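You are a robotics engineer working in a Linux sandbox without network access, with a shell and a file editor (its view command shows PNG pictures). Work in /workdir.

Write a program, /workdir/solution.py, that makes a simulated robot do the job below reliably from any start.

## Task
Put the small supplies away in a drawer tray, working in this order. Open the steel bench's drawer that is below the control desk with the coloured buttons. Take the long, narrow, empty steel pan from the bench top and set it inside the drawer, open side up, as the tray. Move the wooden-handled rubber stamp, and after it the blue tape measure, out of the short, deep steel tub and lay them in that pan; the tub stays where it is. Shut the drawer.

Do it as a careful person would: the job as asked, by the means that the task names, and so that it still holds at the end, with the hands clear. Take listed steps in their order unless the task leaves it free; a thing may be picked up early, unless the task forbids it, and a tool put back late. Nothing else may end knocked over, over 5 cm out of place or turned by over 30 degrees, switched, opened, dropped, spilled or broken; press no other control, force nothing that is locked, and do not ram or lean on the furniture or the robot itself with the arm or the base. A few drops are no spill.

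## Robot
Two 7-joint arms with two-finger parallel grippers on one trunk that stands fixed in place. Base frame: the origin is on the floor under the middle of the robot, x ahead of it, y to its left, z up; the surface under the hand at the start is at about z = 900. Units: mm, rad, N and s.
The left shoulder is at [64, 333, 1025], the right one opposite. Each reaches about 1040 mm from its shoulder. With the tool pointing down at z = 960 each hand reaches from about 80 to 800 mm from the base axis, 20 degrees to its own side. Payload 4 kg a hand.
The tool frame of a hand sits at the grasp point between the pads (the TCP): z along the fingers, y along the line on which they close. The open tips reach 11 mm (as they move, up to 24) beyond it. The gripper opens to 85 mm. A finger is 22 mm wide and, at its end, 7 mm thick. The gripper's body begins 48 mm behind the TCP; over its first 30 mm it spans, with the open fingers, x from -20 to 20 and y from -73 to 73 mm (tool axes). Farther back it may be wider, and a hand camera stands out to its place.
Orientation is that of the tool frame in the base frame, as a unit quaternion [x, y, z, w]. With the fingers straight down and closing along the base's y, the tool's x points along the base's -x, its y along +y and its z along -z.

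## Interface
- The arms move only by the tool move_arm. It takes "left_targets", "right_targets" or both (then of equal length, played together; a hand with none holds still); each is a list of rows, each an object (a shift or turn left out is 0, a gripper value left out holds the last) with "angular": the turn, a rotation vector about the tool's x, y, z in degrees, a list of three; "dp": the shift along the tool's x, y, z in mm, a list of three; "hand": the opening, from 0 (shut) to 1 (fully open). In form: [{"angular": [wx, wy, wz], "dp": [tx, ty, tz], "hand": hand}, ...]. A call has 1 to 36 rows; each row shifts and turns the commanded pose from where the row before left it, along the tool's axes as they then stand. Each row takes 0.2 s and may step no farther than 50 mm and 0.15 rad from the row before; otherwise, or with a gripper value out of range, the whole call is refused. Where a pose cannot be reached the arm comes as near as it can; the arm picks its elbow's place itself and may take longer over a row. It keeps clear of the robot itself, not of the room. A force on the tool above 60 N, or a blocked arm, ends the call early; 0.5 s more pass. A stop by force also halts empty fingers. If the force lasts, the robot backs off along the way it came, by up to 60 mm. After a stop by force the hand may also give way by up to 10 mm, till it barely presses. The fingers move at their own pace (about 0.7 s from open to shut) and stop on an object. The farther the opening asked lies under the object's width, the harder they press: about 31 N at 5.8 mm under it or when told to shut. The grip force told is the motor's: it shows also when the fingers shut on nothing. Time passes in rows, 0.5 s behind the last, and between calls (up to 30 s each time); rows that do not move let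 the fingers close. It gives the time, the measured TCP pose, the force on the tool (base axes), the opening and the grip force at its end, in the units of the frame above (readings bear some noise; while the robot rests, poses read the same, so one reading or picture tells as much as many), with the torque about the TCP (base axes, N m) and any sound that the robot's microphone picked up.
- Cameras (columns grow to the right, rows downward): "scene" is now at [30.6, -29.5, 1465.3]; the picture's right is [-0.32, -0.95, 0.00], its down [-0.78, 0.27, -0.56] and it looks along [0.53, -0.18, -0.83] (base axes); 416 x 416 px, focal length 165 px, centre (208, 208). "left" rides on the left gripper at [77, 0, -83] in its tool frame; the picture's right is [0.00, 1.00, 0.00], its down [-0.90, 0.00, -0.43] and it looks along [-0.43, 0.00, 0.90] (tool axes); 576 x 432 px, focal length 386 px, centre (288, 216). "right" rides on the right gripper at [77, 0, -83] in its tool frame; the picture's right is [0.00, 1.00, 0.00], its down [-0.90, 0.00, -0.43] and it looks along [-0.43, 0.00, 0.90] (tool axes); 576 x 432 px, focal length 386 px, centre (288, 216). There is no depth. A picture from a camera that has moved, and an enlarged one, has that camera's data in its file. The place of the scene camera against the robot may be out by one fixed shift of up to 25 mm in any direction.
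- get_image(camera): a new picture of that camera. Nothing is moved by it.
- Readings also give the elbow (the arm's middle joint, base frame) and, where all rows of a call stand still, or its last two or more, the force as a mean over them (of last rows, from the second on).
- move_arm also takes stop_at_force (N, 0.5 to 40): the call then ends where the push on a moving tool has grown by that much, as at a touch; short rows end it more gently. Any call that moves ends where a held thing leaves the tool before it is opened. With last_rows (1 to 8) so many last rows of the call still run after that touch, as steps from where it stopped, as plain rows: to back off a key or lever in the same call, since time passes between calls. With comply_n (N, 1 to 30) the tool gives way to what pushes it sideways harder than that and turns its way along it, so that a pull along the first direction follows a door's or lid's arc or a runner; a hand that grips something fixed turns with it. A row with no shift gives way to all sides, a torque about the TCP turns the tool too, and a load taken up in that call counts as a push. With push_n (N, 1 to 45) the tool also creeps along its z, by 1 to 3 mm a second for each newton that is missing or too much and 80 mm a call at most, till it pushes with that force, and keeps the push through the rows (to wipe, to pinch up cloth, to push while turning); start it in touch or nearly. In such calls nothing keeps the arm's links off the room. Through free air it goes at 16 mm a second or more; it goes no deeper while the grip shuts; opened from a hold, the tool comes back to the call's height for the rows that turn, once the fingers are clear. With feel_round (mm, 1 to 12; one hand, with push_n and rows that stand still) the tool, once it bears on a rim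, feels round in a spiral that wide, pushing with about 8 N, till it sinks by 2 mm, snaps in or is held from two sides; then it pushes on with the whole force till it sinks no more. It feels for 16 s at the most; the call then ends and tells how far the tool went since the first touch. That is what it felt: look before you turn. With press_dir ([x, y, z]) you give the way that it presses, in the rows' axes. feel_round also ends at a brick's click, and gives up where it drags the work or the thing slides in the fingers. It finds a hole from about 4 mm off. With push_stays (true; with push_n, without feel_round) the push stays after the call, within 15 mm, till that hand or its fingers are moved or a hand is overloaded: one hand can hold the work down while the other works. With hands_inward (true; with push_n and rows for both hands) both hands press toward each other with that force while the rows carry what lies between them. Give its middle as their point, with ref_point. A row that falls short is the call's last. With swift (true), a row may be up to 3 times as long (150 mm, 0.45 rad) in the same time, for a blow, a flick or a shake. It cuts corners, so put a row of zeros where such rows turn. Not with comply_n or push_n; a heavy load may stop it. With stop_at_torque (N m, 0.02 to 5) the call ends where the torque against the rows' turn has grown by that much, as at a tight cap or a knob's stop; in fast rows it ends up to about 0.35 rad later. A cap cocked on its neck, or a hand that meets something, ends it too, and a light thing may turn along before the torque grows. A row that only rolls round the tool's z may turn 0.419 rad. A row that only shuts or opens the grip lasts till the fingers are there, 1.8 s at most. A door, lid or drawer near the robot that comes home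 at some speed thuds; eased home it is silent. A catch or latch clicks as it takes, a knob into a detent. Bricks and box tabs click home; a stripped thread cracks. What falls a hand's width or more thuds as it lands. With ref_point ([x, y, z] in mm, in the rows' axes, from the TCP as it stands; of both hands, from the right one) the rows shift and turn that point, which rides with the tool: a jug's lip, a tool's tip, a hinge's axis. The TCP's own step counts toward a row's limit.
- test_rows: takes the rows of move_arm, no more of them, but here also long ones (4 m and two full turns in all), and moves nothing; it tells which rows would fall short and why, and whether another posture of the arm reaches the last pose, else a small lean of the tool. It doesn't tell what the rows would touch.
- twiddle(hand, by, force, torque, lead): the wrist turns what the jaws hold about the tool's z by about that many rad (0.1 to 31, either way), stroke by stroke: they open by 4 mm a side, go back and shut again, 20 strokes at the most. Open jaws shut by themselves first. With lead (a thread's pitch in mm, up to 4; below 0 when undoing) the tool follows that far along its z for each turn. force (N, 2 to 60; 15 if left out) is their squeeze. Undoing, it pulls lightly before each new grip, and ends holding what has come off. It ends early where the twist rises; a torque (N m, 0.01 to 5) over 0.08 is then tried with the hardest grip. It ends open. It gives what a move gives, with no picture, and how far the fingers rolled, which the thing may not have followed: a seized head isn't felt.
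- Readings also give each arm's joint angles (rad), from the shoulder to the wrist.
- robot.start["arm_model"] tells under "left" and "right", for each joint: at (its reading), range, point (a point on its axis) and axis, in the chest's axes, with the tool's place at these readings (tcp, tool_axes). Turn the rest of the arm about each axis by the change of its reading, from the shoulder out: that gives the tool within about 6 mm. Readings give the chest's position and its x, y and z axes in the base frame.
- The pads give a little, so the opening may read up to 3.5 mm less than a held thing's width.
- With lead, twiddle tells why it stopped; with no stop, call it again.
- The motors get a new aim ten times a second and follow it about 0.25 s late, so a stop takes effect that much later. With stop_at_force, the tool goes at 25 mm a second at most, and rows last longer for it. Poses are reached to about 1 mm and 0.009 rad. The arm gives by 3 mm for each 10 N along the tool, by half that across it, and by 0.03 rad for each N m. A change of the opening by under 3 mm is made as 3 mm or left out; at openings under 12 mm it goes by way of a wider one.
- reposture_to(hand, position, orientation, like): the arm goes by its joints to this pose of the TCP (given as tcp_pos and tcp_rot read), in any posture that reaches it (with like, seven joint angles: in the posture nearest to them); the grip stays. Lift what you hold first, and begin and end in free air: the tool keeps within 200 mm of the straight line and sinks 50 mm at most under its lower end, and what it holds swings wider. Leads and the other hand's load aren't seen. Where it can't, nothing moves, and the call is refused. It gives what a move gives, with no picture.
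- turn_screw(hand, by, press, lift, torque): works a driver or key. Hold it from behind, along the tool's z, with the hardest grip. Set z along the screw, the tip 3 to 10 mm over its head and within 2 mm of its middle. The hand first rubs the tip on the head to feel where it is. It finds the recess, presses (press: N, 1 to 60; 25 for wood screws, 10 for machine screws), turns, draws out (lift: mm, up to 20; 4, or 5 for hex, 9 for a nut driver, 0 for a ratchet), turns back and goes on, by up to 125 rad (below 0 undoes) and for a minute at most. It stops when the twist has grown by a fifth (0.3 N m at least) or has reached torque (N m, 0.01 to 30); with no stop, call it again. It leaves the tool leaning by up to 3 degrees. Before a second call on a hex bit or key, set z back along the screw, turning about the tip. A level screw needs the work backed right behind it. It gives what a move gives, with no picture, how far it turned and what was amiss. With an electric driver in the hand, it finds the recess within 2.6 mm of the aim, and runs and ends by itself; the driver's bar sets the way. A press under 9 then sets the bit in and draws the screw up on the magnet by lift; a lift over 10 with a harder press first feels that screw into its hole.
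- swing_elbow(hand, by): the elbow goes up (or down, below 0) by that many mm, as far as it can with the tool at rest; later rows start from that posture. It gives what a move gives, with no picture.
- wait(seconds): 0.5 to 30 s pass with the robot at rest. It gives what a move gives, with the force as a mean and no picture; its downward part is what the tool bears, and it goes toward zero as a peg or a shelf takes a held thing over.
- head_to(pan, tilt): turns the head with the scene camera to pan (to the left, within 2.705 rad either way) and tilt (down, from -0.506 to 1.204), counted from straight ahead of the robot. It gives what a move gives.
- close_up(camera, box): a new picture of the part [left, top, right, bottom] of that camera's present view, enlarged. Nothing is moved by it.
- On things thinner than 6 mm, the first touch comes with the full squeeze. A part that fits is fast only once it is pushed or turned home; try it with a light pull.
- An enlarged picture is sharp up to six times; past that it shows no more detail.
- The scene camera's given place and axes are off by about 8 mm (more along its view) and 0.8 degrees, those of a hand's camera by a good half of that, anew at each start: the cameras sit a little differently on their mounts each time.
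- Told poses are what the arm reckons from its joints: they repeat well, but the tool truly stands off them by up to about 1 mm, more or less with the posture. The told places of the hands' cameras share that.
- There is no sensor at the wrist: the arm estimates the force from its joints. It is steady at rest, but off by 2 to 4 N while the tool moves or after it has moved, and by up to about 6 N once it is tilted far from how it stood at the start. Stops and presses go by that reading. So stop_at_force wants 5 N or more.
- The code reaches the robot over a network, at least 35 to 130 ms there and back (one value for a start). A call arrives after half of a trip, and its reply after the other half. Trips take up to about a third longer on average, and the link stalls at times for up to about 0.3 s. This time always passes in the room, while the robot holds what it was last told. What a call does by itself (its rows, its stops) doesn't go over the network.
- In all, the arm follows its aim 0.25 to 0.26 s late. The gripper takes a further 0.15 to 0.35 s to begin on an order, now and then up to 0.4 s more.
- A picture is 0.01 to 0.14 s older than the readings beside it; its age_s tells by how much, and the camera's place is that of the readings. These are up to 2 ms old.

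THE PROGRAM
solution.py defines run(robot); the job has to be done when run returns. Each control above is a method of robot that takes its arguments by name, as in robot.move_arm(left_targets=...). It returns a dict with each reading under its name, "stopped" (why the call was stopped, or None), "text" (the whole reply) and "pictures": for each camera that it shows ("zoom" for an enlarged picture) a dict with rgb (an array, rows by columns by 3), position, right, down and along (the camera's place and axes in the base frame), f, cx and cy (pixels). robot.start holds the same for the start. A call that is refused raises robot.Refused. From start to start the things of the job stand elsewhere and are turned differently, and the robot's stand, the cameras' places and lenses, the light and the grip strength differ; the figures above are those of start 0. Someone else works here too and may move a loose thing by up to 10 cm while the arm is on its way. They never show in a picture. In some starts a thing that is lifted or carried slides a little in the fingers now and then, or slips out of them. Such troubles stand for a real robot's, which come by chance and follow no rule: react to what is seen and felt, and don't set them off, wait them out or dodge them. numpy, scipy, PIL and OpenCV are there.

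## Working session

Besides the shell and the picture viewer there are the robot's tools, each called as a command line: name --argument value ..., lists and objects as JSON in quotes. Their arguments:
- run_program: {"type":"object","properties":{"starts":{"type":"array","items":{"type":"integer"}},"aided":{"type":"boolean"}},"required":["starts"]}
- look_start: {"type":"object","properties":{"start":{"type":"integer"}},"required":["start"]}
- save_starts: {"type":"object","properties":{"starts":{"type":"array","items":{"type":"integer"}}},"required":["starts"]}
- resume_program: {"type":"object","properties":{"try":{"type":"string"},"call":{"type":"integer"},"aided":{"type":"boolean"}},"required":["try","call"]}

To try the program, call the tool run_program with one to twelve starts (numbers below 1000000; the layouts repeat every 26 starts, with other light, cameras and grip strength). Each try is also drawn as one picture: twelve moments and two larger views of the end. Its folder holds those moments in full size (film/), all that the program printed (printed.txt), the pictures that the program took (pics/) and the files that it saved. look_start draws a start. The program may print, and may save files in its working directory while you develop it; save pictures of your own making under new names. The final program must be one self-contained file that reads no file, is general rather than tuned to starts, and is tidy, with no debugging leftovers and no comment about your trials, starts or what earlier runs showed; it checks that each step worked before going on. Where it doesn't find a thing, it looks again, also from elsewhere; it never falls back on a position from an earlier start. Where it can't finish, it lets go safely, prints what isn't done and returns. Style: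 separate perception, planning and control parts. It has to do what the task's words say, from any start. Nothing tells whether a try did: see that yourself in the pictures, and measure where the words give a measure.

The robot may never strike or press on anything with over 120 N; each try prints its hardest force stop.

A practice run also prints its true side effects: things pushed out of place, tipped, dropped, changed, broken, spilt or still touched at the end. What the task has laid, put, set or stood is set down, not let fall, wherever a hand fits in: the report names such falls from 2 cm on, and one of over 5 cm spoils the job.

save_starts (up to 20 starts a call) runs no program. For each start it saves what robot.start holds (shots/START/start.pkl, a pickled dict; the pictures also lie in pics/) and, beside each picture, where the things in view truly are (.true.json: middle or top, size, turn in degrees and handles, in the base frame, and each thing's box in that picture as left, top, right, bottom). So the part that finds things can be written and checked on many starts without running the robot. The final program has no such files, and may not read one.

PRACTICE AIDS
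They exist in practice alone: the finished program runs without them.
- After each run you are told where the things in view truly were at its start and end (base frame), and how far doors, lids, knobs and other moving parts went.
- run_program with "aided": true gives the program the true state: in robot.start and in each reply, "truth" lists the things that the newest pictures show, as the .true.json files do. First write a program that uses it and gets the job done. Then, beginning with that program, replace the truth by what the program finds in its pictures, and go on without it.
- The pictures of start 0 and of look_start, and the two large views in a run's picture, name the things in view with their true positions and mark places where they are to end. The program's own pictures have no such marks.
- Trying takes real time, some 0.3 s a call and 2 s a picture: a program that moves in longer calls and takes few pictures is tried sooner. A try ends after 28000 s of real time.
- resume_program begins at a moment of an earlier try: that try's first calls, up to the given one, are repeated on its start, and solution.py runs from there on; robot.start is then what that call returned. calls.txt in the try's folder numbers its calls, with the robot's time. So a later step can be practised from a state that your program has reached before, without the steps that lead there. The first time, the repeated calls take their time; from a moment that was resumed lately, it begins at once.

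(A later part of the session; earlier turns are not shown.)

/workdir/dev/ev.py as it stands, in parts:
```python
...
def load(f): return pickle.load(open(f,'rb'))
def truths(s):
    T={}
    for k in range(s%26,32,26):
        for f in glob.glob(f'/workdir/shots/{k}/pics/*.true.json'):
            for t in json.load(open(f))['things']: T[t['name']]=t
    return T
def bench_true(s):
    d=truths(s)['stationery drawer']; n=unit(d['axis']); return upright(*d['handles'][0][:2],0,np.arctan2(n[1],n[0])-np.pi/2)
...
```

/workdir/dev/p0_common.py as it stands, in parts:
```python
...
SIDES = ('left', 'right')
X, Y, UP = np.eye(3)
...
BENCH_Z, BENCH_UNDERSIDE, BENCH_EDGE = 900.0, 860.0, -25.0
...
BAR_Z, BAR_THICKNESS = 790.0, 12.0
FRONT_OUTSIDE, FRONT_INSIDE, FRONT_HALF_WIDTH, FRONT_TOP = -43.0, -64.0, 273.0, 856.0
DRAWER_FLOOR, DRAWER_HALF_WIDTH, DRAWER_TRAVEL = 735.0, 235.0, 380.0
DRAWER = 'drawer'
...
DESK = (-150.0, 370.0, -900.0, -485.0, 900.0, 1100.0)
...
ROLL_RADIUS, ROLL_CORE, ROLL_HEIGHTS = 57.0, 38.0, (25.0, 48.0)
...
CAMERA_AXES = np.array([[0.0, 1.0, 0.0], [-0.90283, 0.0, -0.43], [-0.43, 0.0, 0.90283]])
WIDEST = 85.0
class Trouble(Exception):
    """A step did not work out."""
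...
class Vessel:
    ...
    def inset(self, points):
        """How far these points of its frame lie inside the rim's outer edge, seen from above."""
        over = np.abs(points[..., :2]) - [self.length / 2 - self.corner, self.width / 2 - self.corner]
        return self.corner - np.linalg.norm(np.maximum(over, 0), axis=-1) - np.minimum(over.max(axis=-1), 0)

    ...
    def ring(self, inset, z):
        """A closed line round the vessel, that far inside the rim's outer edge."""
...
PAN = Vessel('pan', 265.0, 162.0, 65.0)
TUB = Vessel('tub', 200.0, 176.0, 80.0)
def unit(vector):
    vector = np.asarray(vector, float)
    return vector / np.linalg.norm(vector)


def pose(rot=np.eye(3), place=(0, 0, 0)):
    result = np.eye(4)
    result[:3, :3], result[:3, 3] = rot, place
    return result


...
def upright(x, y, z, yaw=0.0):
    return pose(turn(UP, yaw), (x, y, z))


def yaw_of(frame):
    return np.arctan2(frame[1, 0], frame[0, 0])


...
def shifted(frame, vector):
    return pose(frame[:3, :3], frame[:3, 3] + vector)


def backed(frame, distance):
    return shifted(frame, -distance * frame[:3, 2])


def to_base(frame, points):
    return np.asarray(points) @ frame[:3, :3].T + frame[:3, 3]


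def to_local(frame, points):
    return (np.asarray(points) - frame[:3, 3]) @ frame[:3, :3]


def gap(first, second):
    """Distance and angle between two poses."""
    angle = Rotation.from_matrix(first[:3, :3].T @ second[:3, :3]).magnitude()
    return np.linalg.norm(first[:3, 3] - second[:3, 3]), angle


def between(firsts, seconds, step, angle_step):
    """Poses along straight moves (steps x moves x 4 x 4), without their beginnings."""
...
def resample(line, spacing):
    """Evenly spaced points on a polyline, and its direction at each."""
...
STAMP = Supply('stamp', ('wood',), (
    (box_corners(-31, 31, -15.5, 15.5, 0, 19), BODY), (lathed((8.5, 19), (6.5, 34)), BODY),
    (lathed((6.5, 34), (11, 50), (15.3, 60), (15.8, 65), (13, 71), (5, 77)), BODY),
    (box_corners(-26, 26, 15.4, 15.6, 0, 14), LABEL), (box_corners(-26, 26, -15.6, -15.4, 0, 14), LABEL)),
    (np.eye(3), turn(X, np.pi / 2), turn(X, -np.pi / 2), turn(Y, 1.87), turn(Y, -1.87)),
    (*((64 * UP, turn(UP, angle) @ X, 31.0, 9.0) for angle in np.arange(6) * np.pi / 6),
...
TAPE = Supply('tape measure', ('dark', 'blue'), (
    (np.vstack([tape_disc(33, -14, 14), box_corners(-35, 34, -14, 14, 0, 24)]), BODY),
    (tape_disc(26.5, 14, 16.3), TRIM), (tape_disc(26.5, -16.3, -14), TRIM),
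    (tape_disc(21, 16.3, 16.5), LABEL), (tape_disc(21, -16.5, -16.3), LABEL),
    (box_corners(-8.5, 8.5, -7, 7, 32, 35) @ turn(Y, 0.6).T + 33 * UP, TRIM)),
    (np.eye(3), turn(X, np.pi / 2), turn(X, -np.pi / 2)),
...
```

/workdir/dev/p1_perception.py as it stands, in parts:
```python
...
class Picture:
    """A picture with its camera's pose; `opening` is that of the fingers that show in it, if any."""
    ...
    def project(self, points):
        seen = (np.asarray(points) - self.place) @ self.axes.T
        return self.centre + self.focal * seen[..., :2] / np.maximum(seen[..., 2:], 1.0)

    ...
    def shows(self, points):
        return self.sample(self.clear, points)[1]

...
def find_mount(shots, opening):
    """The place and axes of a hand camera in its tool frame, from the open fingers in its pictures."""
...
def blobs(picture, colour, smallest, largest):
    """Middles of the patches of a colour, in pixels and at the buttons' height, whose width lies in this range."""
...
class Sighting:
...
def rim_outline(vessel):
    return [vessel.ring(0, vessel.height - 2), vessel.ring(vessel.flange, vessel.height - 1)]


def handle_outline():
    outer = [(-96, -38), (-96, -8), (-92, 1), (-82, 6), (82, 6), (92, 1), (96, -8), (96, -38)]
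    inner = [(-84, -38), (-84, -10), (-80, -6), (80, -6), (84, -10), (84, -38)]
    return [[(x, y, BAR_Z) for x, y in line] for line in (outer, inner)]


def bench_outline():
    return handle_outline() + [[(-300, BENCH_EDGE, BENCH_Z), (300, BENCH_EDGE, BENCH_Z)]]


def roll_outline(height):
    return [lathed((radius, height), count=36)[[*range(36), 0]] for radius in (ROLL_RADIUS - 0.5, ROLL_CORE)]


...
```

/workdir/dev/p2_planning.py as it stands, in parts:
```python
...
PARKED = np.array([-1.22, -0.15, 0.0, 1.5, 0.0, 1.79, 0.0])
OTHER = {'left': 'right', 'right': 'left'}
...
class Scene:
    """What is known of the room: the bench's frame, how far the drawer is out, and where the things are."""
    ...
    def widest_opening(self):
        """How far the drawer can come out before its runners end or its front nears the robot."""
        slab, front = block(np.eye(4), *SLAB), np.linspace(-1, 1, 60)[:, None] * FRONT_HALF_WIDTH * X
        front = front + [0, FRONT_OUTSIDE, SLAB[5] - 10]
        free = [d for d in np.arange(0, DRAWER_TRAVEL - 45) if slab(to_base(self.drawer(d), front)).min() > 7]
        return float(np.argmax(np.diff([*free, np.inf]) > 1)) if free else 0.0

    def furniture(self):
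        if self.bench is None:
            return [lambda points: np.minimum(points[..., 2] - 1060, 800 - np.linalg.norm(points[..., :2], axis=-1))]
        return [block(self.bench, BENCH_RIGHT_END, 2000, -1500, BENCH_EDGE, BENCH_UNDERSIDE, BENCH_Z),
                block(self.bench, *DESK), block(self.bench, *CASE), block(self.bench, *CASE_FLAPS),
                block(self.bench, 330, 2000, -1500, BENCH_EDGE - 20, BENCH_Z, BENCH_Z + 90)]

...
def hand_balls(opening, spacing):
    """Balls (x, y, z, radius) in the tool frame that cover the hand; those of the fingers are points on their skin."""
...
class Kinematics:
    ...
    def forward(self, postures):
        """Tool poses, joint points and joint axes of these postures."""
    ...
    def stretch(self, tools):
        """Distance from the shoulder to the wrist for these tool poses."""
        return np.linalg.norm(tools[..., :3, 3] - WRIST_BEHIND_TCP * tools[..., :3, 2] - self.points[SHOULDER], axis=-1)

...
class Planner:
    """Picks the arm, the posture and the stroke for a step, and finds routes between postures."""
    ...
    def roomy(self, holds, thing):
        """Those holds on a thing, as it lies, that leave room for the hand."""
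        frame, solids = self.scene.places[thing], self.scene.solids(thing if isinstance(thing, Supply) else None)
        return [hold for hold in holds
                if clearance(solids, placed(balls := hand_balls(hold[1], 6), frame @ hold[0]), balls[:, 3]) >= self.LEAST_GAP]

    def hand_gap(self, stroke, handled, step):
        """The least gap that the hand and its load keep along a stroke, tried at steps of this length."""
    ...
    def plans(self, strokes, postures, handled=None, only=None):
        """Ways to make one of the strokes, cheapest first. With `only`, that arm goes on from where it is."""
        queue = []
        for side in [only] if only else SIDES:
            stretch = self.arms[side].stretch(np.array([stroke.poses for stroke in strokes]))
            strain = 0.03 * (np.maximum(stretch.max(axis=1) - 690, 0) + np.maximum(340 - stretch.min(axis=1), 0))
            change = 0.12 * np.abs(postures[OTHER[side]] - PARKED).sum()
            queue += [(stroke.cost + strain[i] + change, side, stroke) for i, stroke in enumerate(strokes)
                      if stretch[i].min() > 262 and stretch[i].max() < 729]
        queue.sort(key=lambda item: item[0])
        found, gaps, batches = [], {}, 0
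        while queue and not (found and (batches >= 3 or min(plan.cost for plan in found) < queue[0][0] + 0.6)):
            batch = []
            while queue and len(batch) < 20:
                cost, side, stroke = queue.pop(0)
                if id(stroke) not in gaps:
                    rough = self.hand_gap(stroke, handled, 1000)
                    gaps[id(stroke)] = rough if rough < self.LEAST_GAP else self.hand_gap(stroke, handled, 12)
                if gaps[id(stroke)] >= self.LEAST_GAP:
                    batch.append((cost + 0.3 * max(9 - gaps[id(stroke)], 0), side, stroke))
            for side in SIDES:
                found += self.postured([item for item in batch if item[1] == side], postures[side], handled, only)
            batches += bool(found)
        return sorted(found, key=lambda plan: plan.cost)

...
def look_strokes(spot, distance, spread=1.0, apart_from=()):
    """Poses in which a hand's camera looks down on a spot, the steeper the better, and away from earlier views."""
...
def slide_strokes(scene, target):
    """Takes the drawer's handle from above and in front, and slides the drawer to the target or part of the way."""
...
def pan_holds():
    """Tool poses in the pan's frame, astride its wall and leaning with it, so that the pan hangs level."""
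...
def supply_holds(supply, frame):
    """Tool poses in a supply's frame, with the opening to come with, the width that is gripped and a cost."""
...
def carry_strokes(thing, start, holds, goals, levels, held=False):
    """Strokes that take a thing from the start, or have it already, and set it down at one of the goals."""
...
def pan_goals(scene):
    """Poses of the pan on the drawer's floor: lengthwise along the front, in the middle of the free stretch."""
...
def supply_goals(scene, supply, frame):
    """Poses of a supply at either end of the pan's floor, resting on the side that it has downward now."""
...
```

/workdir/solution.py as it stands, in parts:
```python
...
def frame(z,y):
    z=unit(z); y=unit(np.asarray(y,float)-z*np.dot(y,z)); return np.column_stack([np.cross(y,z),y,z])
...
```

View /workdir/v/a.png

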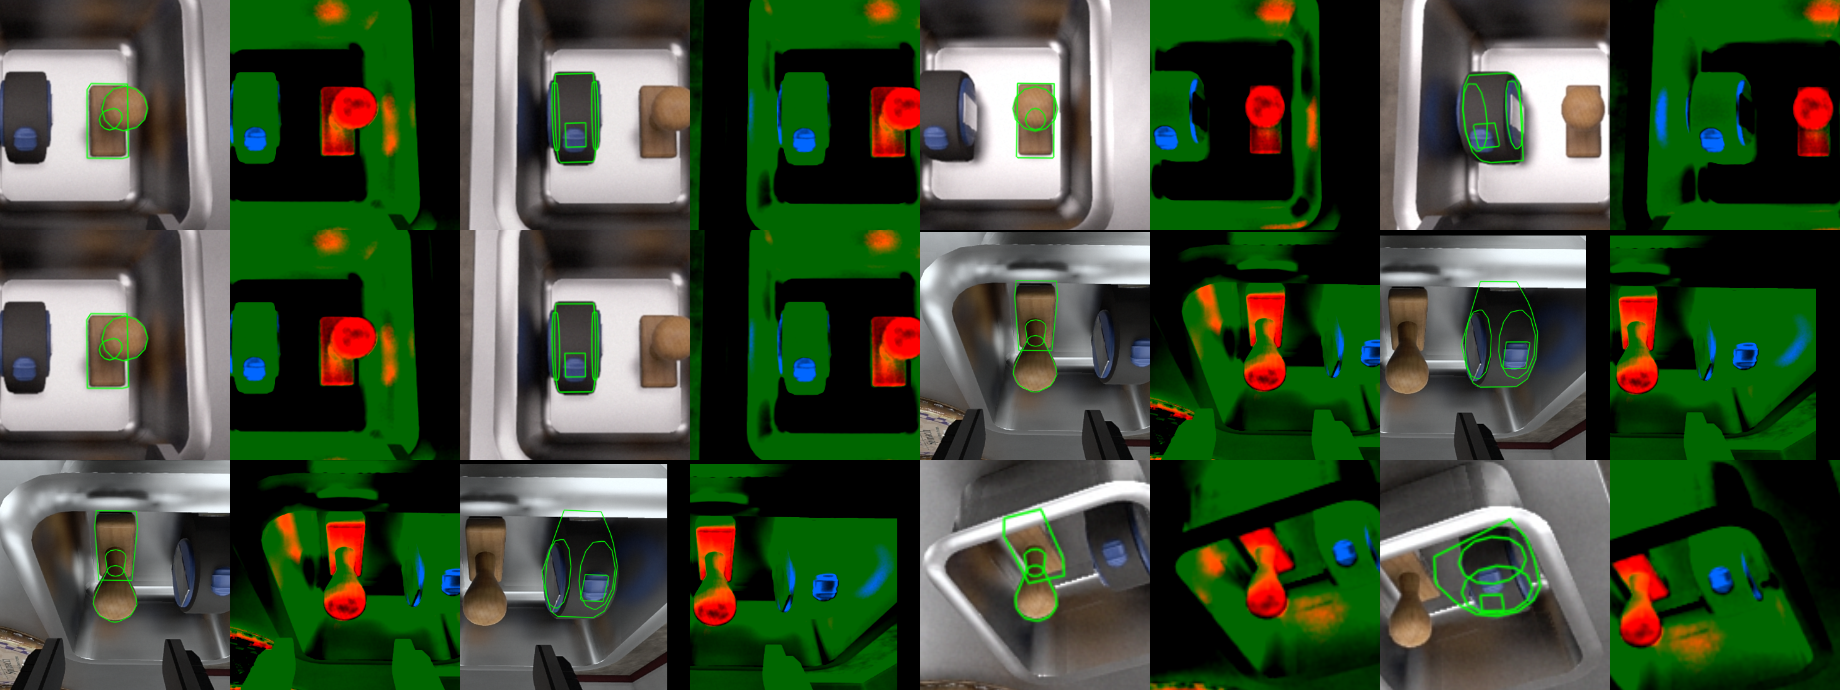

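```bash
cd /workdir && sed -i 's/@ turn(Y, 0.6).T + 33/@ turn(Y, 0.72).T + 33/' dev/p0_common.py && cat > dev/p3_control.py <<'E'


# ======================================================================================
# Control
# ======================================================================================

class Arms:
    """The robot's calls and readings in terms of tool poses, postures and pictures."""

    def __init__(self, robot, kinematics):
        self.robot, self.kinematics, self.state = robot, kinematics, dict(robot.start)
        self.aims = {side: self.tool(side) for side in SIDES}
        self.mounts = {side: find_mount([robot.start['pictures'][side]], self.width(side)) for side in SIDES}

    def call(self, name, **arguments):
        try:
            reply = getattr(self.robot, name)(**arguments)
        except self.robot.Refused as refusal:
            raise Trouble(f'the robot refused {name}: {refusal}') from refusal
        self.state.update(reply)
        return reply

    def tool(self, side):
        return pose(Rotation.from_quat(self.state[f'{side}_tcp_rot']).as_matrix(), self.state[f'{side}_tcp_pos'])

    def width(self, side):
        return self.state[f'{side}_gripper_width']

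    def force(self, side):
        return np.array(self.state[f'{side}_force'], float)

    def postures(self):
        return {side: np.array(self.state[f'{side}_joint angles'], float) for side in SIDES}

    def rows(self, side, targets, step):
        """Rows that lead from the hand's last aim through the targets in straight moves, and the poses they reach."""
        poses = [self.aims[side]]
        for target in targets:
            poses += list(between(poses[-1][None], target[None], step, min(step / 250, 0.14))[:, 0])
        changes = np.linalg.inv(poses[:-1]) @ poses[1:]
        turns = np.degrees(Rotation.from_matrix(changes[:, :3, :3]).as_rotvec())
        return [{'dp': change[:3, 3].tolist(), 'angular': angles.tolist()} for change, angles in zip(changes, turns)], poses[1:]

    def can_reach(self, side, targets):
        rows = self.rows(side, targets, 1000)[0]
        if len(rows) > 36:
            return self.can_reach(side, targets[:-1])
        return not any('fall short' in key for key in self.robot.test_rows(**{f'{side}_targets': rows}))

    def move(self, side, *targets, step=30, **guards):
        """Moves the hand through the targets, `step` mm a row; tells whether it got there without a stop."""
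        rows, poses = self.rows(side, targets, step)
        for first in range(0, len(rows), 36):
            reply = self.call('move_arm', **{f'{side}_targets': rows[first:first + 36]}, **guards)
            stopped = reply['stopped'] or any('out of reach' in key for key in reply)
            self.aims[side] = self.tool(side) if stopped or 'comply_n' in guards else poses[first:first + 36][-1]
            if stopped:
                return False
        return True

    def grip(self, side, opening):
        """Sets the fingers and gives the opening that they come to."""
        if opening == 0 or abs(opening - self.width(side)) > 2:
            self.call('move_arm', **{f'{side}_targets': [{'hand': opening / WIDEST}]})
        return self.width(side)

    def travel(self, side, route):
        """Takes the arm through these postures in short straight joint moves."""
        for first, last in zip(route, route[1:]):
            for posture in np.linspace(first, last, int(np.abs(last - first).max() / 0.7) + 2)[1:]:
                tool = self.kinematics[side].forward(posture)[0][0]
                reply = self.call('reposture_to', hand=side, position=tool[:3, 3].tolist(), like=posture.tolist(),
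                                  orientation=Rotation.from_matrix(tool[:3, :3]).as_quat().tolist())
                strayed = reply['stopped'] or np.abs(self.postures()[side] - posture).max() > 0.25
                self.aims[side] = self.tool(side) if strayed else tool
                if strayed:
                    raise Trouble(f'the {side} arm did not get through')

    def hand_picture(self, side):
        shot = self.call('get_image', camera=side)['pictures'][side]
        told = np.column_stack([shot['right'], shot['down'], shot['along']])
        tool = pose(Rotation.from_matrix(told @ CAMERA_AXES).as_matrix(), self.tool(side)[:3, 3])
        place, axes = self.mounts[side]
        return Picture(shot, to_base(tool, place), axes @ tool[:3, :3].T, tool, self.width(side))

    def head_picture(self, direction=None):
        """A picture from the head, turned to (pan, tilt) first if these are given."""
        if direction is not None:
            self.call('head_to', pan=float(direction[0]), tilt=float(np.clip(direction[1], -0.5, 1.2)))
        return Picture(self.call('get_image', camera='scene')['pictures']['scene'])

    def head_close_up(self, view, pixel, size):
        corner = np.clip(np.asarray(pixel) - size / 2, 0, view.size - size).astype(int)
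        box = [*corner.tolist(), *(corner + size).tolist()]
        return Picture(self.call('close_up', camera='scene', box=box)['pictures']['zoom'])
E
cat > dev/p4_job.py <<'E'


# ======================================================================================
# The job
# ======================================================================================

class Mover:
    """Brings the arms to where a step begins; only one arm is out at a time."""

    def __init__(self, robot, scene):
        self.scene, self.planner = scene, Planner(robot.start, scene)
        self.arms = Arms(robot, self.planner.arms)

    def go(self, side, posture):
        postures = self.arms.postures()
        if np.abs(postures[side] - posture).max() > 0.004:
            route = self.planner.route(side, postures, posture, hand_balls(round(self.arms.width(side)), 14))
            if route is None:
                raise Trouble(f'there is no free route for the {side} arm')
            self.arms.travel(side, route)

    def park(self, *sides):
        for side in sides:
            if np.abs(self.arms.postures()[side] - PARKED).max() > 0.15:
                self.go(side, PARKED)

    def begin(self, strokes, handled=None):
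        """Goes to the first pose of the best stroke that the robot confirms, and gives its plan."""
        reason = 'it is out of reach or hemmed in'
        for plan in self.planner.plans(strokes, self.arms.postures(), handled)[:5]:
            side, stroke = plan.side, plan.stroke
            try:
                self.park(OTHER[side])
                self.arms.grip(side, min(stroke.opening, self.arms.width(side)))
                self.go(side, plan.posture)
            except Trouble as trouble:
                reason = trouble
                continue
            if len(stroke.poses) == 1 or self.arms.can_reach(side, stroke.poses[1:]):
                self.arms.grip(side, stroke.opening)
                return plan
        raise Trouble(reason)

    def look(self, spot, distance, spread=1.0, earlier=()):
        """A hand camera's picture from above a spot, taken from another place than the earlier pictures."""
        plan = self.begin(look_strokes(spot, distance, spread, [picture.place for picture in earlier]))
        return self.arms.hand_picture(plan.side)


class Surveyor:
    """Looks for things and keeps the scene up to date."""
    SURE_OUTLINE, SURE_SUPPLY = 0.42, 0.42

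    def __init__(self, mover):
        self.mover, self.arms, self.scene = mover, mover.arms, mover.scene

    def rough_bench(self):
        """The bench's frame from the head's view of the control desk."""
        pan, tilt = self.arms.state['head pan, tilt']
        for direction in (None, (pan, 0.7), (pan + 0.9, 0.7), (pan - 0.9, 0.7)):
            view = self.arms.head_picture(direction)
            for pixel, _ in blobs(view, 'yellow', 15, 110)[:4]:
                if (frame := find_desk(self.arms.head_close_up(view, pixel, 150))) is not None:
                    return frame
            self.mover.park(*SIDES)
        raise Trouble('the control desk was not found')

    def find_bench(self):
        rough = self.scene.bench = self.rough_bench()
        pictures = []
        for along in (-90, 90, 0):
            spot = to_base(self.scene.bench, (along, 30, BAR_Z + 40))
            pictures.append(self.mover.look(spot, 330, 0.4))
            sighting = find_outline(pictures, bench_outline(), rough, 90, 0.14)
            if sighting.score > self.SURE_OUTLINE:
                self.scene.bench = sighting.frame
                if len(pictures) > 1:
                    return
        raise Trouble("the drawer's handle was not found")

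    def find_drawer(self):
        """Measures how far the drawer is out, and finds the rolls of tape that lie in it."""
        scene, pictures = self.scene, []
        for along in (0, -80, 80):
            spot = to_base(scene.drawer(), (along, -100 if scene.opening > 150 else 30, BAR_Z))
            pictures.append(self.mover.look(spot, 370, 0.4))

            def on_runners(places):
                return np.abs(to_local(scene.bench, places)[..., 0]) < 6

            sighting = find_outline(pictures[-1:], handle_outline(), scene.drawer(), 120, 0, on_runners)
            if sighting.score > self.SURE_OUTLINE:
                scene.opening = to_local(scene.bench, sighting.frame[:3, 3])[1]
                return pictures[-1]
        raise Trouble("the drawer's handle was not found")

    def find_rolls(self, picture):
        scene, drawer = self.scene, self.scene.drawer()

        def free_floor(places):
            x, y, _ = np.moveaxis(to_local(drawer, places), -1, 0)
            free = (np.abs(x) < DRAWER_HALF_WIDTH - 50) & (y < FRONT_INSIDE - 50) & (y > BENCH_EDGE - scene.opening - 20)
            return free & np.all([np.hypot(x - a, y - b) > 90 for a, b, _ in scene.rolls] or [free], axis=0)

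        scene.rolls = []
        for height in ROLL_HEIGHTS:
            guess = drawer @ upright(0, -200, DRAWER_FLOOR)
            sighting = find_outline([picture], roll_outline(height), guess, 240, 0, free_floor)
            if sighting.score > 0.35:
                scene.rolls.append((*to_local(drawer, sighting.frame[:3, 3])[:2], DRAWER_FLOOR + height))

    def fit_vessel(self, pictures, vessel, spot, reach):
        """The best fit of a vessel's rim near a spot, standing on the bench or, the pan, in the open drawer."""
        scene, others = self.scene, [frame for thing, frame in self.scene.places.items() if thing in {PAN, TUB} - {vessel}]
        fits = [Sighting(np.eye(4), 0.0)]
        for level, side in ((BENCH_Z, -1), (DRAWER_FLOOR, 1)):
            def allowed(places):
                out = to_local(scene.bench, places)[..., 1] - BENCH_EDGE
                apart = [np.linalg.norm(places - frame[:3, 3], axis=-1) > 140 for frame in others]
                return np.all([side * out > -20, out < scene.opening, out > -480, *apart], axis=0)

            if side * (to_local(scene.bench, spot)[1] - BENCH_EDGE) > -reach / 2 and (vessel is PAN or side < 0):
                fits.append(find_outline(pictures, rim_outline(vessel), upright(*spot[:2], level), reach, np.pi / 2, allowed))
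        return max(fits, key=lambda fit: fit.score)

    def glimpse(self, vessel):
        """Where the head's camera takes a vessel to be."""
        self.mover.park(*SIDES)
        middle = to_base(self.scene.bench, (-40, -170, BENCH_Z))
        view = self.arms.head_picture((np.arctan2(middle[1], middle[0]), 0.75))
        return self.fit_vessel([self.arms.head_close_up(view, view.project(middle), 170)], vessel, middle, 440).frame[:3, 3]

    def likely_spots(self, vessel):
        if vessel in self.scene.places:
            yield self.scene.places[vessel][:3, 3]
        yield self.glimpse(vessel)
        yield from self.all_spots()

    def all_spots(self):
        """Spots that cover the open drawer and the front of the bench."""
        scene = self.scene
        yield to_base(scene.bench, (0, max(scene.opening / 2 - 45, 0), DRAWER_FLOOR))
        yield from to_base(scene.bench, [(x, y, BENCH_Z) for y in (-120, -280) for x in (200, -20, -260)])

    def find_vessel(self, vessel):
        """Finds a vessel with a hand's camera, and gives the picture that shows it whole."""
        for spot in self.likely_spots(vessel):
            for reach in (170, 40):
                try:
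                    picture = self.mover.look(spot + vessel.height * UP, 310)
                except Trouble:
                    break
                sighting = self.fit_vessel([picture], vessel, spot, reach)
                if sighting.score < 0.75 * self.SURE_OUTLINE:
                    break
                spot, rim = sighting.frame[:3, 3], resample(vessel.ring(0, vessel.height), 10)[0]
                if sighting.score > self.SURE_OUTLINE and picture.shows(to_base(sighting.frame, rim)).mean() > 0.7:
                    self.scene.places[vessel] = sighting.frame
                    return picture
        raise Trouble(f'the {vessel.name} was not found')

    def find_supply(self, supply, vessels):
        """Looks for a supply in these vessels, then in the drawer and on the bench."""
        scene = self.scene
        scene.places.pop(supply, None)
        for where in (*vessels, *self.all_spots()):
            try:
                if isinstance(where, Vessel):
                    first, spot = self.find_vessel(where), scene.places[where][:3, 3]
                else:
                    first, spot = self.mover.look(where + 40 * UP, 330), where
                sighting = find_supply([first], supply, scene.supports(spot, 120 if isinstance(where, Vessel) else 220))
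                if sighting.score < 0.7 * self.SURE_SUPPLY:
                    continue
                middle = supply.middle(sighting.frame)
                second = self.mover.look(middle, 270, 0.6, [first])
            except Trouble:
                continue
            sighting = find_supply([first, second], supply, scene.supports(middle, 60))
            if sighting.score < self.SURE_SUPPLY:
                sighting = find_supply([second], supply, scene.supports(middle, 130))
            if sighting.score > self.SURE_SUPPLY:
                scene.places[supply] = sighting.frame
                return
        raise Trouble(f'the {supply.name} was not found')

    def sight_near(self, side, thing, frame, reach=12):
        """Where a thing that should be at this pose shows in a new picture from the hand; None if it does not."""
        picture = self.arms.hand_picture(side)
        if isinstance(thing, Vessel):
            sighting = find_outline([picture], rim_outline(thing), frame, reach, reach / 120)
            return sighting.frame if sighting.score > 0.33 else None
        sighting = follow_supply([picture], thing, frame)
        return sighting.frame if sighting.score > 0.33 else None


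class Job:
    """The steps of the job; each is tried again from a fresh look until a picture shows that it is done."""
    TRIES = 6

    def __init__(self, robot):
        self.scene = Scene()
        self.mover = Mover(robot, self.scene)
        self.arms, self.planner, self.surveyor = self.mover.arms, self.mover.planner, Surveyor(self.mover)

    def until(self, done, look, act):
        reason = 'it did not stay as it was left'
        for _ in range(self.TRIES):
            if done():
                return
            try:
                act()
            except Trouble as trouble:
                reason = trouble
                print(f'Trying again, as {trouble}.')
            look()
        if not done():
            raise Trouble(reason)

    # ---- The drawer

    def open_drawer(self):
        scene = self.scene
        self.surveyor.find_bench()
        widest = scene.widest_opening()
        enough = max(min(widest - 8, 270), PAN.width + BENCH_EDGE - FRONT_INSIDE + 12)

        def look():
            picture = self.surveyor.find_drawer()
            if scene.opening > enough:
                self.surveyor.find_rolls(picture)

        self.until(lambda: scene.opening > enough, look, lambda: self.slide_drawer(widest))

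    def shut_drawer(self):
        self.until(lambda: self.scene.opening < 3, self.surveyor.find_drawer, lambda: self.slide_drawer(0))
        for thing in (PAN, STAMP, TAPE):
            self.scene.places.pop(thing)

    def slide_drawer(self, target):
        scene, arms = self.scene, self.arms
        plan = self.mover.begin(slide_strokes(scene, target), DRAWER)
        side, (hover, grasp, end, _) = plan.side, plan.stroke.poses
        outward, before = scene.bench[:3, 1], scene.opening

        def opening():
            return before + (arms.tool(side) - grasp)[:3, 3] @ outward

        def slide(distance, **how):
            return arms.move(side, shifted(arms.aims[side], distance * outward), **how)

        try:
            if not arms.move(side, grasp, stop_at_force=12) or abs(arms.grip(side, 0) - BAR_THICKNESS) > 4:
                raise Trouble('the handle was missed')
            goal = before + (end - grasp)[:3, 3] @ outward
            way = np.sign(goal - before)
            going = abs(goal - before) < 25 or slide(goal - before - 20 * way, step=15, comply_n=8)
            if going and goal > 1:
                slide(goal - opening() + 0.2 * max(-way * arms.force(side) @ outward, 0) * way, step=5)
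            elif going:
                limit = min(abs(arms.force(side) @ outward) + 20, 48)
                going = slide(-opening() - 2, step=3)
                while going and opening() > -6 and arms.force(side) @ outward < limit:
                    going = slide(-2.5, step=3)
            scene.opening = max(opening(), 0)
        finally:
            if np.linalg.norm(arms.force(side)) > 6:
                arms.move(side, shifted(arms.aims[side], 0.15 * arms.force(side)), step=3)
            arms.grip(side, plan.stroke.opening)
            arms.move(side, backed(arms.aims[side], 65), step=15)

    # ---- The pan and the supplies

    def set_pan(self):
        scene = self.scene
        self.surveyor.find_vessel(TUB)
        self.surveyor.find_vessel(PAN)

        def act():
            holds = self.planner.roomy(pan_holds(), PAN)
            levels = [(BENCH_Z + 25, 0), (BENCH_Z + TUB.height + 18, 1.2)]
            self.carry(PAN, carry_strokes(PAN, scene.places[PAN], holds, pan_goals(scene), levels))

        self.until(scene.pan_is_stowed, lambda: self.surveyor.find_vessel(PAN), act)

    def stow(self, supply):
        scene = self.scene
        self.surveyor.find_supply(supply, (TUB,))

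        def act():
            start = scene.places[supply]
            holds = self.planner.roomy(supply_holds(supply, start), supply)
            level = BENCH_Z + TUB.height + 15 if start[2, 3] > BENCH_UNDERSIDE else DRAWER_FLOOR + PAN.height + 20
            self.carry(supply, carry_strokes(supply, start, holds, supply_goals(scene, supply, start), [(level, 0)]))

        def look():
            in_drawer = supply in scene.places and scene.places[supply][2, 3] < BENCH_UNDERSIDE
            self.surveyor.find_supply(supply, (PAN, TUB) if in_drawer else (TUB, PAN))

        self.until(lambda: scene.is_in_pan(supply), look, act)

    def carry(self, thing, strokes):
        """Picks a thing up, carries it and sets it down by the best of these strokes."""
        plan = self.mover.begin(strokes, thing)
        side, stroke = plan.side, plan.stroke
        try:
            self.pick(side, thing, stroke)
            self.bring(side, thing, stroke)
        finally:
            self.arms.grip(side, stroke.opening)
            self.withdraw(side)

    def pick(self, side, thing, stroke):
        arms, poses = self.arms, stroke.poses
        for index in (stroke.grip - 1, stroke.grip):
            expected = self.scene.places[thing]
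            seen = self.surveyor.sight_near(side, thing, expected)
            if seen is None or gap(seen, expected)[0] > 7:
                raise Trouble(f'the {thing.name} is not where it was')
            if not arms.move(side, poses[index], stop_at_force=9) and gap(arms.tool(side), poses[index])[0] > 5:
                raise Trouble(f'the hand met something on its way to the {thing.name}')
        if abs(arms.grip(side, 0) - stroke.width) > 6:
            raise Trouble(f'the grip missed the {thing.name}')

    def bring(self, side, thing, stroke):
        arms, poses = self.arms, stroke.poses
        goal = poses[stroke.release]
        for targets, step in ((poses[stroke.grip + 1:stroke.grip + 2], 12), (poses[stroke.grip + 2:stroke.release], 20)):
            arrived = arms.move(side, *targets, step=step)
            self.scene.places[thing] = arms.tool(side) @ stroke.hold
            if not arrived:
                raise Trouble(f'the {thing.name} did not come along')
        self.surveyor.sight_near(side, thing, self.scene.places[thing], 25)
        arms.move(side, shifted(goal, -8 * UP), stop_at_force=7)
        self.scene.places[thing] = goal @ stroke.hold

    def withdraw(self, side):
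        away = backed(self.arms.aims[side], 45)
        self.arms.move(side, away, shifted(away, 50 * UP), step=15)


def run(robot):
    job = Job(robot)
    steps = [('open the drawer', job.open_drawer), ('set the pan in the drawer', job.set_pan),
             ('lay the stamp in the pan', lambda: job.stow(STAMP)),
             ('lay the tape measure in the pan', lambda: job.stow(TAPE)), ('shut the drawer', job.shut_drawer)]
    try:
        while steps:
            steps[0][1]()
            steps.pop(0)
    except Trouble as trouble:
        print(f'Stopped, as {trouble}. Not done: {", ".join(name for name, _ in steps)}.')
    try:
        job.mover.park(*SIDES)
    except Trouble as trouble:
        print(f'The arms are not parked, as {trouble}.')
E
python3 - <<'E'
f='/workdir/dev/p2_planning.py'
s=open(f).read()
s=s.replace('''    def furniture(self):''','''    def supports(self, centre, reach):
        """A grid of spots round the centre on which a small thing could rest: in the vessels, the drawer or on the bench."""
        marks = np.arange(-reach, reach + 1, 6.0)
        spots = np.array([(centre[0] + x, centre[1] + y, 0) for x, y in product(marks, marks)])
        x, y, _ = to_local(self.bench, spots).T
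        in_drawer = (np.abs(x) < DRAWER_HALF_WIDTH) & (y > BENCH_EDGE - 70) & (y < self.opening + FRONT_INSIDE)
        for a, b, _ in self.rolls:
            in_drawer &= np.hypot(x - a, y - self.opening - b) > ROLL_RADIUS
        spots = np.vstack([spots[(y < BENCH_EDGE) & (y > DESK[3])] + BENCH_Z * UP, spots[in_drawer] + DRAWER_FLOOR * UP])
        for vessel in {PAN, TUB} & set(self.places):
            local = to_local(self.places[vessel], spots)
            spots[(vessel.inset(local) > vessel.floor_inset) & (np.abs(local[:, 2]) < 10), 2] += vessel.floor_thickness
        return spots

    def pan_is_stowed(self):
        """Whether the pan stands on the drawer's floor, where it can be filled from above."""
        rim = to_local(self.bench, to_base(self.places[PAN], PAN.ring(PAN.flange, PAN.height)))
        return rim[:, 2].max() < DRAWER_FLOOR + PAN.height + 10 and rim[:, 1].min() > BENCH_EDGE - 25

    def is_in_pan(self, supply):
        local = to_local(self.places[PAN], to_base(self.places[supply], supply.corners))
        return PAN.inset(local.mean(axis=0)) > PAN.floor_inset and local[:, 2].min() < 25

    def furniture(self):''')
s=s.replace('''        queue = []
        for side in [only] if only else SIDES:''','''        queue = []
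        for side in () if not strokes else [only] if only else SIDES:''')
open(f,'w').write(s)
E
cat > dev/dbg.py <<'E'


# ---------------- development logging (not part of the final file)
import pickle as _pk, time as _tm, traceback as _tb
_LOG=open('log.txt','w'); _T={}; _N=[0]; _J=[None]; _T0=_tm.time()
def _log(*a):
    t=_J[0].state.get('t',0) if _J[0] else 0
    print(f'[{t:6.1f} #{_N[0]}]',*a,file=_LOG,flush=True)
def _r(v,n=1): return np.round(np.asarray(v,float),n).tolist()
_call=Arms.call
def call(self,name,**k):
    _J[0]=self
    if not _T:
        for t in self.state.get('truth') or []: _T[t['name']]=t
    try: r=_call(self,name,**k)
    except Trouble as e:
        _log(name,'REFUSED',e); raise
    _N[0]+=1
    for t in r.get('truth') or []: _T[t['name']]=t
    if name=='move_arm':
        s='left' if 'left_targets' in k else 'right'; rows=k[s+'_targets']
        _log('  move',s,len(rows),rows[0].get('hand',''),{a:b for a,b in k.items() if 'targets' not in a},'tcp',r[s+'_tcp_pos'],'F',r[s+'_force'],'w',r[s+'_gripper_width'],r['stopped'] or '',[f'{a}: {b}' for a,b in r.items() if 'reach' in a or 'sound' in a or 'hear' in a] or '')
    if name=='reposture_to':
        s=k['hand']; d=np.abs(np.array(r[s+'_joint angles'])-k['like']).max()
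        if d>0.03 or r['stopped']: _log('  reposture',s,_r(k['like'],2),r[s+'_joint angles'],r['stopped'])
    return r
Arms.call=call
_PN=[0]
def _keep(fn):
    def w(self,*a,**k):
        p=fn(self,*a,**k); p.n=_PN[0]; _PN[0]+=1
        cv2.imwrite(f'p{p.n:02d}.jpg',p.rgb[...,::-1],[1,97])
        _pk.dump(dict(place=p.place,axes=p.axes,f=p.focal,centre=p.centre,clear=np.packbits(p.clear),truth=dict(_T),state={a:b for a,b in self.state.items() if a not in('pictures','truth','text')}),open(f'p{p.n:02d}.pkl','wb'))
        return p
    return w
for _n in('hand_picture','head_picture','head_close_up'): setattr(Arms,_n,_keep(getattr(Arms,_n)))
_NAMES={'pan':'small steel pan','tub':'scrap tub','stamp':'rubber stamp','tape measure':'tape measure'}
def _err(name,f,mid,per):
    t=_T.get(_NAMES[name])
    if not t: return ''
    return f"err {_r(mid-t['centre'])} yaw {(np.degrees(yaw_of(f))-t['yaw']+per/2)%per-per/2:.1f} tilt {np.degrees(np.arccos(np.clip(f[2,2],-1,1))):.0f}/{t['tilt']}"
_CALLS=[]
def _rec(kind,pics,*a):
    _CALLS.append((kind,[p.n for p in pics],*a)); _pk.dump(_CALLS,open('fits.pkl','wb'))
_fo=find_outline
def find_outline(pics,outline,guess,reach,swing,allowed=None):
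    t=_tm.process_time(); r=_fo(pics,outline,guess,reach,swing,allowed); z=outline[0][0][2]
    name={63:'pan',78:'tub',790:'handle' if len(outline)==2 else 'bench'}.get(z,'roll'); e=''
    if name in _NAMES: e=_err(name,r.frame,to_base(r.frame,(0,0,z/2+1)),180)
    elif name!='roll' and 'stationery drawer' in _T:
        d=_T['stationery drawer']; n=unit(d['axis']); f=upright(*d['handles'][0][:2],0,np.arctan2(n[1],n[0])-np.pi/2)
        e=f"err {_r(to_local(f,r.frame[:3,3])[:2])} yaw {np.degrees((yaw_of(r.frame)-yaw_of(f)+np.pi)%(2*np.pi)-np.pi):.2f} now {d['now']}"
    _rec(name,pics,guess,reach,swing,r.frame,r.score)
    _log('outline',name,[p.n for p in pics],f'score {r.score:.2f}',_r(r.frame[:3,3]),e,f'{_tm.process_time()-t:.1f}s'); return r
find_outline=find_outline
_fs,_fl,_IN=find_supply,follow_supply,[0]
def find_supply(pics,sup,spots):
    t=_tm.process_time(); _IN[0]=1; r=_fs(pics,sup,spots); _IN[0]=0; _rec(sup.name,pics,spots.astype(np.float32),r.frame,r.score)
    _log('find',sup.name,[p.n for p in pics],f'score {r.score:.2f}',_r(sup.middle(r.frame)),_err(sup.name,r.frame,sup.middle(r.frame),180),f'{_tm.process_time()-t:.1f}s'); return r
def follow_supply(pics,sup,frame):
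    r=_fl(pics,sup,frame)
    if not _IN[0]:
        _rec('follow '+sup.name,pics,frame,r.frame,r.score); _log('follow',sup.name,[p.n for p in pics],f'score {r.score:.2f}',_r(r.frame[:3,3]-frame[:3,3]),_err(sup.name,r.frame,sup.middle(r.frame),180))
    return r
_fd=find_desk
def find_desk(p):
    r=_fd(p); _log('desk',p.n,None if r is None else (_r(r[:2,3]),round(np.degrees(yaw_of(r)),1))); return r
_pl=Planner.plans
def plans(self,strokes,postures,handled=None,only=None):
    t=_tm.process_time(); r=_pl(self,strokes,postures,handled,only)
    if r:
        p=r[0]; s=p.stroke; g=s.poses[s.grip]
        _log('plans',getattr(handled,'name',handled),len(strokes),len(r),p.side,f'cost {p.cost:.2f} ({s.cost:.2f})',_r(p.posture,2),'grip',_r(g[:3,3],0),f'tilt {np.degrees(np.arccos(-g[2,2])):.0f} w {s.width}','end',_r(s.poses[s.release][:3,3],0),f'gap {self.hand_gap(s,handled,12):.1f}',f'{_tm.process_time()-t:.1f}s')
    else: _log('plans',getattr(handled,'name',handled),len(strokes),'NONE',f'{_tm.process_time()-t:.1f}s')
    return r
Planner.plans=plans
_ro=Planner.route
def route(self,*a):
    t=_tm.process_time(); r=_ro(self,*a)
    if r is None or len(r)>2: _log('route',a[0],None if r is None else len(r),f'{_tm.process_time()-t:.1f}s')
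    return r
Planner.route=route
_cr=Arms.can_reach
def can_reach(self,*a):
    r=_cr(self,*a); _N[0]+=1
    if not r: _log('test_rows: falls short')
    return r
Arms.can_reach=can_reach
_print=print
def print(*a,**k):
    if 'file' not in k: _log('PRINT',*a)
    _print(*a,**k)
_run=run
def run(robot):
    try: _run(robot)
    except Exception:
        _log(_tb.format_exc()); raise
    finally: _print(f'wall {_tm.time()-_T0:.0f}s cpu {_tm.process_time():.0f}s pics {_PN[0]}')
E
cat > build.sh <<'E'
#!/bin/bash
cd /workdir; cat dev/p0_common.py dev/p1_perception.py dev/p2_planning.py dev/p3_control.py dev/p4_job.py > dev/final.py
if [ "$1" = final ]; then cp dev/final.py solution.py; else cat dev/final.py dev/dbg.py > solution.py; fi
python3 -c "import ast;ast.parse(open('/workdir/solution.py').read())" && wc -l solution.py
E
chmod +x build.sh; ./build.sh
cat > t3.py <<'E'
import pickle,glob,json,sys,time
exec(open('/workdir/dev/final.py').read())
src=open('/workdir/dev/ev.py').read().split('\n',2)[2]; exec(src)
def scene_for(s):
    T=truths(s); sc=Scene(bench_true(s)); p=T['small steel pan']
    sc.places[PAN]=upright(*p['centre'][:2],900,np.radians(p['yaw'])); sc.places[TUB]=sc.bench@upright(201,-154,900)
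    for sup,nm in((STAMP,'rubber stamp'),(TAPE,'tape measure')): sc.places[sup]=upright(*T[nm]['centre'][:2],904,np.radians(T[nm]['yaw']))
    return sc
def show(name,pl,strokes,handled,post):
    t=time.time(); r=pl.plans(strokes,post,handled); t=time.time()-t
    if not r: print('  ',name,len(strokes),'NONE',round(t,1)); return None
    p=r[0]; s=p.stroke; g=s.poses[s.grip]; t2=time.time(); ro=pl.route(p.side,post,p.posture,hand_balls(round(s.opening),14))
    print('  ',name,len(strokes),len(r),p.side,f'cost {p.cost:.1f} ({s.cost:.1f}) z {g[2,3]:.0f} tilt {np.degrees(np.arccos(-g[2,2])):.0f} w {s.width} gap {pl.hand_gap(s,handled,12):.1f} {t:.1f}s route',None if ro is None else len(ro),round(time.time()-t2,1)); return p
if __name__=='__main__':
  for s in map(int,sys.argv[1:]):
    st=load(f'/workdir/shots/{s}/start.pkl'); sc=scene_for(s); pl=Planner(st,sc); post={x:PARKED for x in SIDES}; w=sc.widest_opening(); print(s,'widest',w)
    p=show('open',pl,slide_strokes(sc,w),DRAWER,post)
    sc.opening=w if p is None else gap(p.stroke.poses[1],p.stroke.poses[2])[0]; sc.rolls=[(-160,-164,760),(-150,-324,783)]
    p=show(f'pan {sc.opening:.0f}',pl,carry_strokes(PAN,sc.places[PAN],pl.roomy(pan_holds(),PAN),pan_goals(sc),[(925,0),(998,1.2)]),PAN,post)
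    sc.places[PAN]=pan_goals(sc)[0][0]
    for sup in(STAMP,TAPE):
        t=time.time(); a=sc.places[sup]; S=carry_strokes(sup,a,pl.roomy(supply_holds(sup,a),sup),supply_goals(sc,sup,a),[(995,0)])
        p=show(f'{sup.name} {time.time()-t:.1f}s',pl,S,sup,post)
        if p: sc.places[sup]=p.stroke.poses[p.stroke.release]@p.stroke.hold
    show('shut',pl,slide_strokes(sc,0),DRAWER,post)
E
python3 t3.py 0 5 6
```

```text
1709 solution.py
0 widest 334.0
   open 360 14 right cost 1.2 (0.2) z 793 tilt 41 w 12.0 gap 11.2 0.5s route 3 0.5
   pan 334 450 19 right cost 2.6 (0.6) z 937 tilt 23 w 13.0 gap 5.9 1.3s route 2 0.1
   stamp 0.4s 2916 NONE 0.0
   tape measure 0.1s 630 NONE 0.0
   shut 360 29 right cost 1.5 (0.2) z 793 tilt 41 w 12.0 gap 11.2 0.8s route 3 0.4
5 widest 229.0
   open 360 16 right cost 1.3 (0.2) z 793 tilt 41 w 12.0 gap 11.2 0.4s route 4 0.7
   pan 229 240 2 right cost 7.3 (2.8) z 937 tilt 23 w 13.0 gap 5.9 0.6s route 3 0.4
   stamp 0.4s 2916 56 left cost 2.8 (1.5) z 968 tilt 36 w 31.0 gap 12.9 3.2s route 2 0.1
   tape measure 0.1s 684 2 left cost 4.4 (1.8) z 948 tilt 26 w 68.0 gap 2.9 0.5s route 2 0.1
   shut 360 27 right cost 1.4 (0.6) z 793 tilt 41 w 12.0 gap 11.2 0.6s route 3 0.3
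6 widest 334.0
   open 360 16 right cost 3.4 (1.1) z 793 tilt 45 w 12.0 gap 9.6 1.1s route 2 0.1
   pan 334 288 13 right cost 3.5 (1.8) z 937 tilt 18 w 13.0 gap 7.9 1.4s route 2 0.1
   stamp 0.4s 2682 20 left cost 0.5 (0.0) z 968 tilt 0 w 31.0 gap 19.0 1.1s route 2 0.1
   tape measure 0.1s 684 20 left cost 1.4 (0.8) z 942 tilt 0 w 68.0 gap 8.2 1.3s route 2 0.1
   shut 360 18 right cost 3.4 (1.1) z 793 tilt 45 w 12.0 gap 9.6 0.8s route 2 0.1
```

```bash
cd /workdir && wc -l dev/p*.py && cat > t4.py <<'E'
exec(open('t3.py').read().split("if __name__")[0])
for s in range(26):
    sc=scene_for(s); st=load(f'/workdir/shots/{s}/start.pkl'); pl=Planner(st,sc)
    print(s,sc.bench[:2,3],sc.widest_opening(),to_local(sc.bench,sc.places[PAN][:3,3])[:2].round(),round(np.degrees(yaw_of(sc.places[PAN])-yaw_of(sc.bench))%180),[round(np.linalg.norm((sc.places[x][:3,3]-pl.arms[side].points[1])[:2])) for x in(STAMP,TAPE,PAN) for side in SIDES])
s=0; sc=scene_for(s); st=load(f'/workdir/shots/{s}/start.pkl'); pl=Planner(st,sc); sc.opening=334; sc.places[PAN]=pan_goals(sc)[0][0]
for sup in(STAMP,TAPE):
    a=sc.places[sup]; H=pl.roomy(supply_holds(sup,a),sup); o=[]
    for h in H:
        g=a@h[0]
        for side in SIDES: o.append((pl.arms[side].stretch(shifted(g,91*UP)).round(),pl.arms[side].stretch(g).round(),side,g[:3,3].round().tolist(),g[:3,2].round(2).tolist(),h[2]))
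    for x in sorted(o)[:8]: print(x)
    sc.places.pop(sup)
E
python3 t4.py
```

```text
  224 dev/p0_common.py
  431 dev/p1_perception.py
  505 dev/p2_planning.py
   95 dev/p3_control.py
  356 dev/p4_job.py
   11 dev/post.py
 1622 total
0 [ 598. -146.] 334.0 [-179. -189.] 17 [936, 835, 869, 801, 916, 548]
1 [ 528. -146.] 280.0 [-157. -117.] 13 [878, 767, 809, 734, 804, 438]
2 [528. -75.] 280.0 [ -67. -186.] 162 [843, 783, 775, 756, 806, 552]
3 [ 528. -146.] 280.0 [-219. -120.] 176 [878, 762, 809, 729, 822, 397]
4 [ 563. -110.] 330.0 [-151. -200.] 163 [889, 805, 821, 774, 875, 534]
5 [ 492. -110.] 229.0 [ -40. -315.] 71 [828, 738, 761, 709, 934, 623]
6 [605.  -3.] 334.0 [ -28. -218.] 85 [543, 811, 502, 741, 749, 857]
7 [ 598. -146.] 334.0 [ -62. -119.] 89 [938, 830, 871, 796, 837, 575]
8 [ 563. -110.] 330.0 [ -46. -261.] 110 [889, 805, 821, 773, 928, 650]
9 [ 563. -110.] 330.0 [-212. -198.] 35 [889, 805, 822, 773, 883, 493]
10 [ 563. -181.] 330.0 [-305. -130.] 22 [926, 798, 857, 761, 905, 416]
11 [ 598. -146.] 334.0 [-248. -125.] 168 [938, 830, 871, 796, 869, 453]
12 [ 563. -110.] 330.0 [ -40. -233.] 92 [891, 806, 823, 774, 902, 635]
13 [ 598. -146.] 334.0 [-181. -184.] 23 [938, 836, 870, 803, 913, 544]
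14 [ 528. -146.] 280.0 [ -49. -129.] 102 [879, 762, 810, 729, 801, 523]
15 [ 563. -181.] 330.0 [-112. -223.] 10 [925, 788, 856, 751, 948, 582]
16 [ 528. -146.] 280.0 [-170. -170.] 47 [879, 766, 810, 733, 859, 468]
17 [ 528. -146.] 280.0 [-218. -141.] 47 [878, 768, 809, 735, 842, 418]
18 [ 563. -110.] 330.0 [ -81. -169.] 84 [891, 805, 823, 774, 839, 561]
19 [528. -75.] 280.0 [-175. -226.] 16 [842, 793, 775, 765, 855, 509]
20 [676.  -3.] 334.0 [ -64. -159.] 17 [613, 857, 572, 787, 822, 868]
21 [ 563. -110.] 330.0 [-282. -176.] 94 [889, 812, 822, 781, 878, 439]
22 [528. -75.] 280.0 [ -78. -134.] 87 [842, 792, 775, 764, 753, 521]
23 [ 528. -146.] 280.0 [ -69. -175.] 73 [878, 762, 809, 729, 848, 538]Traceback (most recent call last):
  File "/workdir/t4.py", line 3, in <module>
    sc=scene_for(s); st=load(f'/workdir/shots/{s}/start.pkl'); pl=Planner(st,sc)
  File "<string>", line 7, in scene_for
KeyError: 'tape measure'
```

```bash
cd /workdir && python3 - <<'E'
s=open('t3.py').read()
s=s.replace("    for sup,nm in((STAMP","    if 'tape measure' not in T: T['tape measure']=dict(centre=T['rubber stamp']['centre']+70*sc.bench[:3,1],yaw=T['rubber stamp']['yaw'])\n    sc.places[TUB]=upright(*(np.add(T['rubber stamp']['centre'],T['tape measure']['centre'])/2)[:2],900,yaw_of(sc.bench))\n    for sup,nm in((STAMP")
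open('t3.py','w').write(s)
E
python3 t4.py | tail -18
```

```text
24 [ 563. -181.] 330.0 [-346. -130.] 149 [925, 789, 857, 753, 919, 392]
25 [ 563. -181.] 330.0 [-344. -133.] 103 [926, 788, 857, 752, 922, 397]
(np.float64(740.0), np.float64(710.0), 'right', [873.0, -138.0, 968.0], [0.56, -0.15, -0.81], 31.0)
(np.float64(741.0), np.float64(710.0), 'right', [873.0, -138.0, 971.0], [0.56, -0.15, -0.81], 31.0)
(np.float64(741.0), np.float64(710.0), 'right', [873.0, -138.0, 971.0], [0.56, -0.15, -0.81], 31.0)
(np.float64(742.0), np.float64(711.0), 'right', [873.0, -138.0, 974.0], [0.56, -0.15, -0.81], 31.0)
(np.float64(742.0), np.float64(711.0), 'right', [873.0, -138.0, 974.0], [0.56, -0.15, -0.81], 31.0)
(np.float64(743.0), np.float64(712.0), 'right', [873.0, -138.0, 977.0], [0.56, -0.15, -0.81], 31.0)
(np.float64(743.0), np.float64(712.0), 'right', [873.0, -138.0, 977.0], [0.56, -0.15, -0.81], 31.0)
(np.float64(784.0), np.float64(753.0), 'right', [873.0, -138.0, 968.0], [0.42, -0.11, -0.9], 31.0)
(np.float64(794.0), np.float64(766.0), 'left', [824.0, -88.0, 942.0], [0.31, -0.31, -0.9], 68.0)
(np.float64(794.0), np.float64(766.0), 'left', [824.0, -88.0, 942.0], [0.31, -0.31, -0.9], 68.0)
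(np.float64(795.0), np.float64(766.0), 'left', [824.0, -88.0, 945.0], [0.31, -0.31, -0.9], 68.0)
(np.float64(795.0), np.float64(766.0), 'left', [824.0, -88.0, 945.0], [0.31, -0.31, -0.9], 68.0)
(np.float64(796.0), np.float64(767.0), 'left', [824.0, -88.0, 948.0], [0.31, -0.31, -0.9], 68.0)
(np.float64(796.0), np.float64(767.0), 'left', [824.0, -88.0, 948.0], [0.31, -0.31, -0.9], 68.0)
(np.float64(802.0), np.float64(775.0), 'right', [824.0, -88.0, 942.0], [0.31, -0.31, -0.9], 68.0)
(np.float64(802.0), np.float64(775.0), 'right', [824.0, -88.0, 942.0], [0.31, -0.31, -0.9], 68.0)
```

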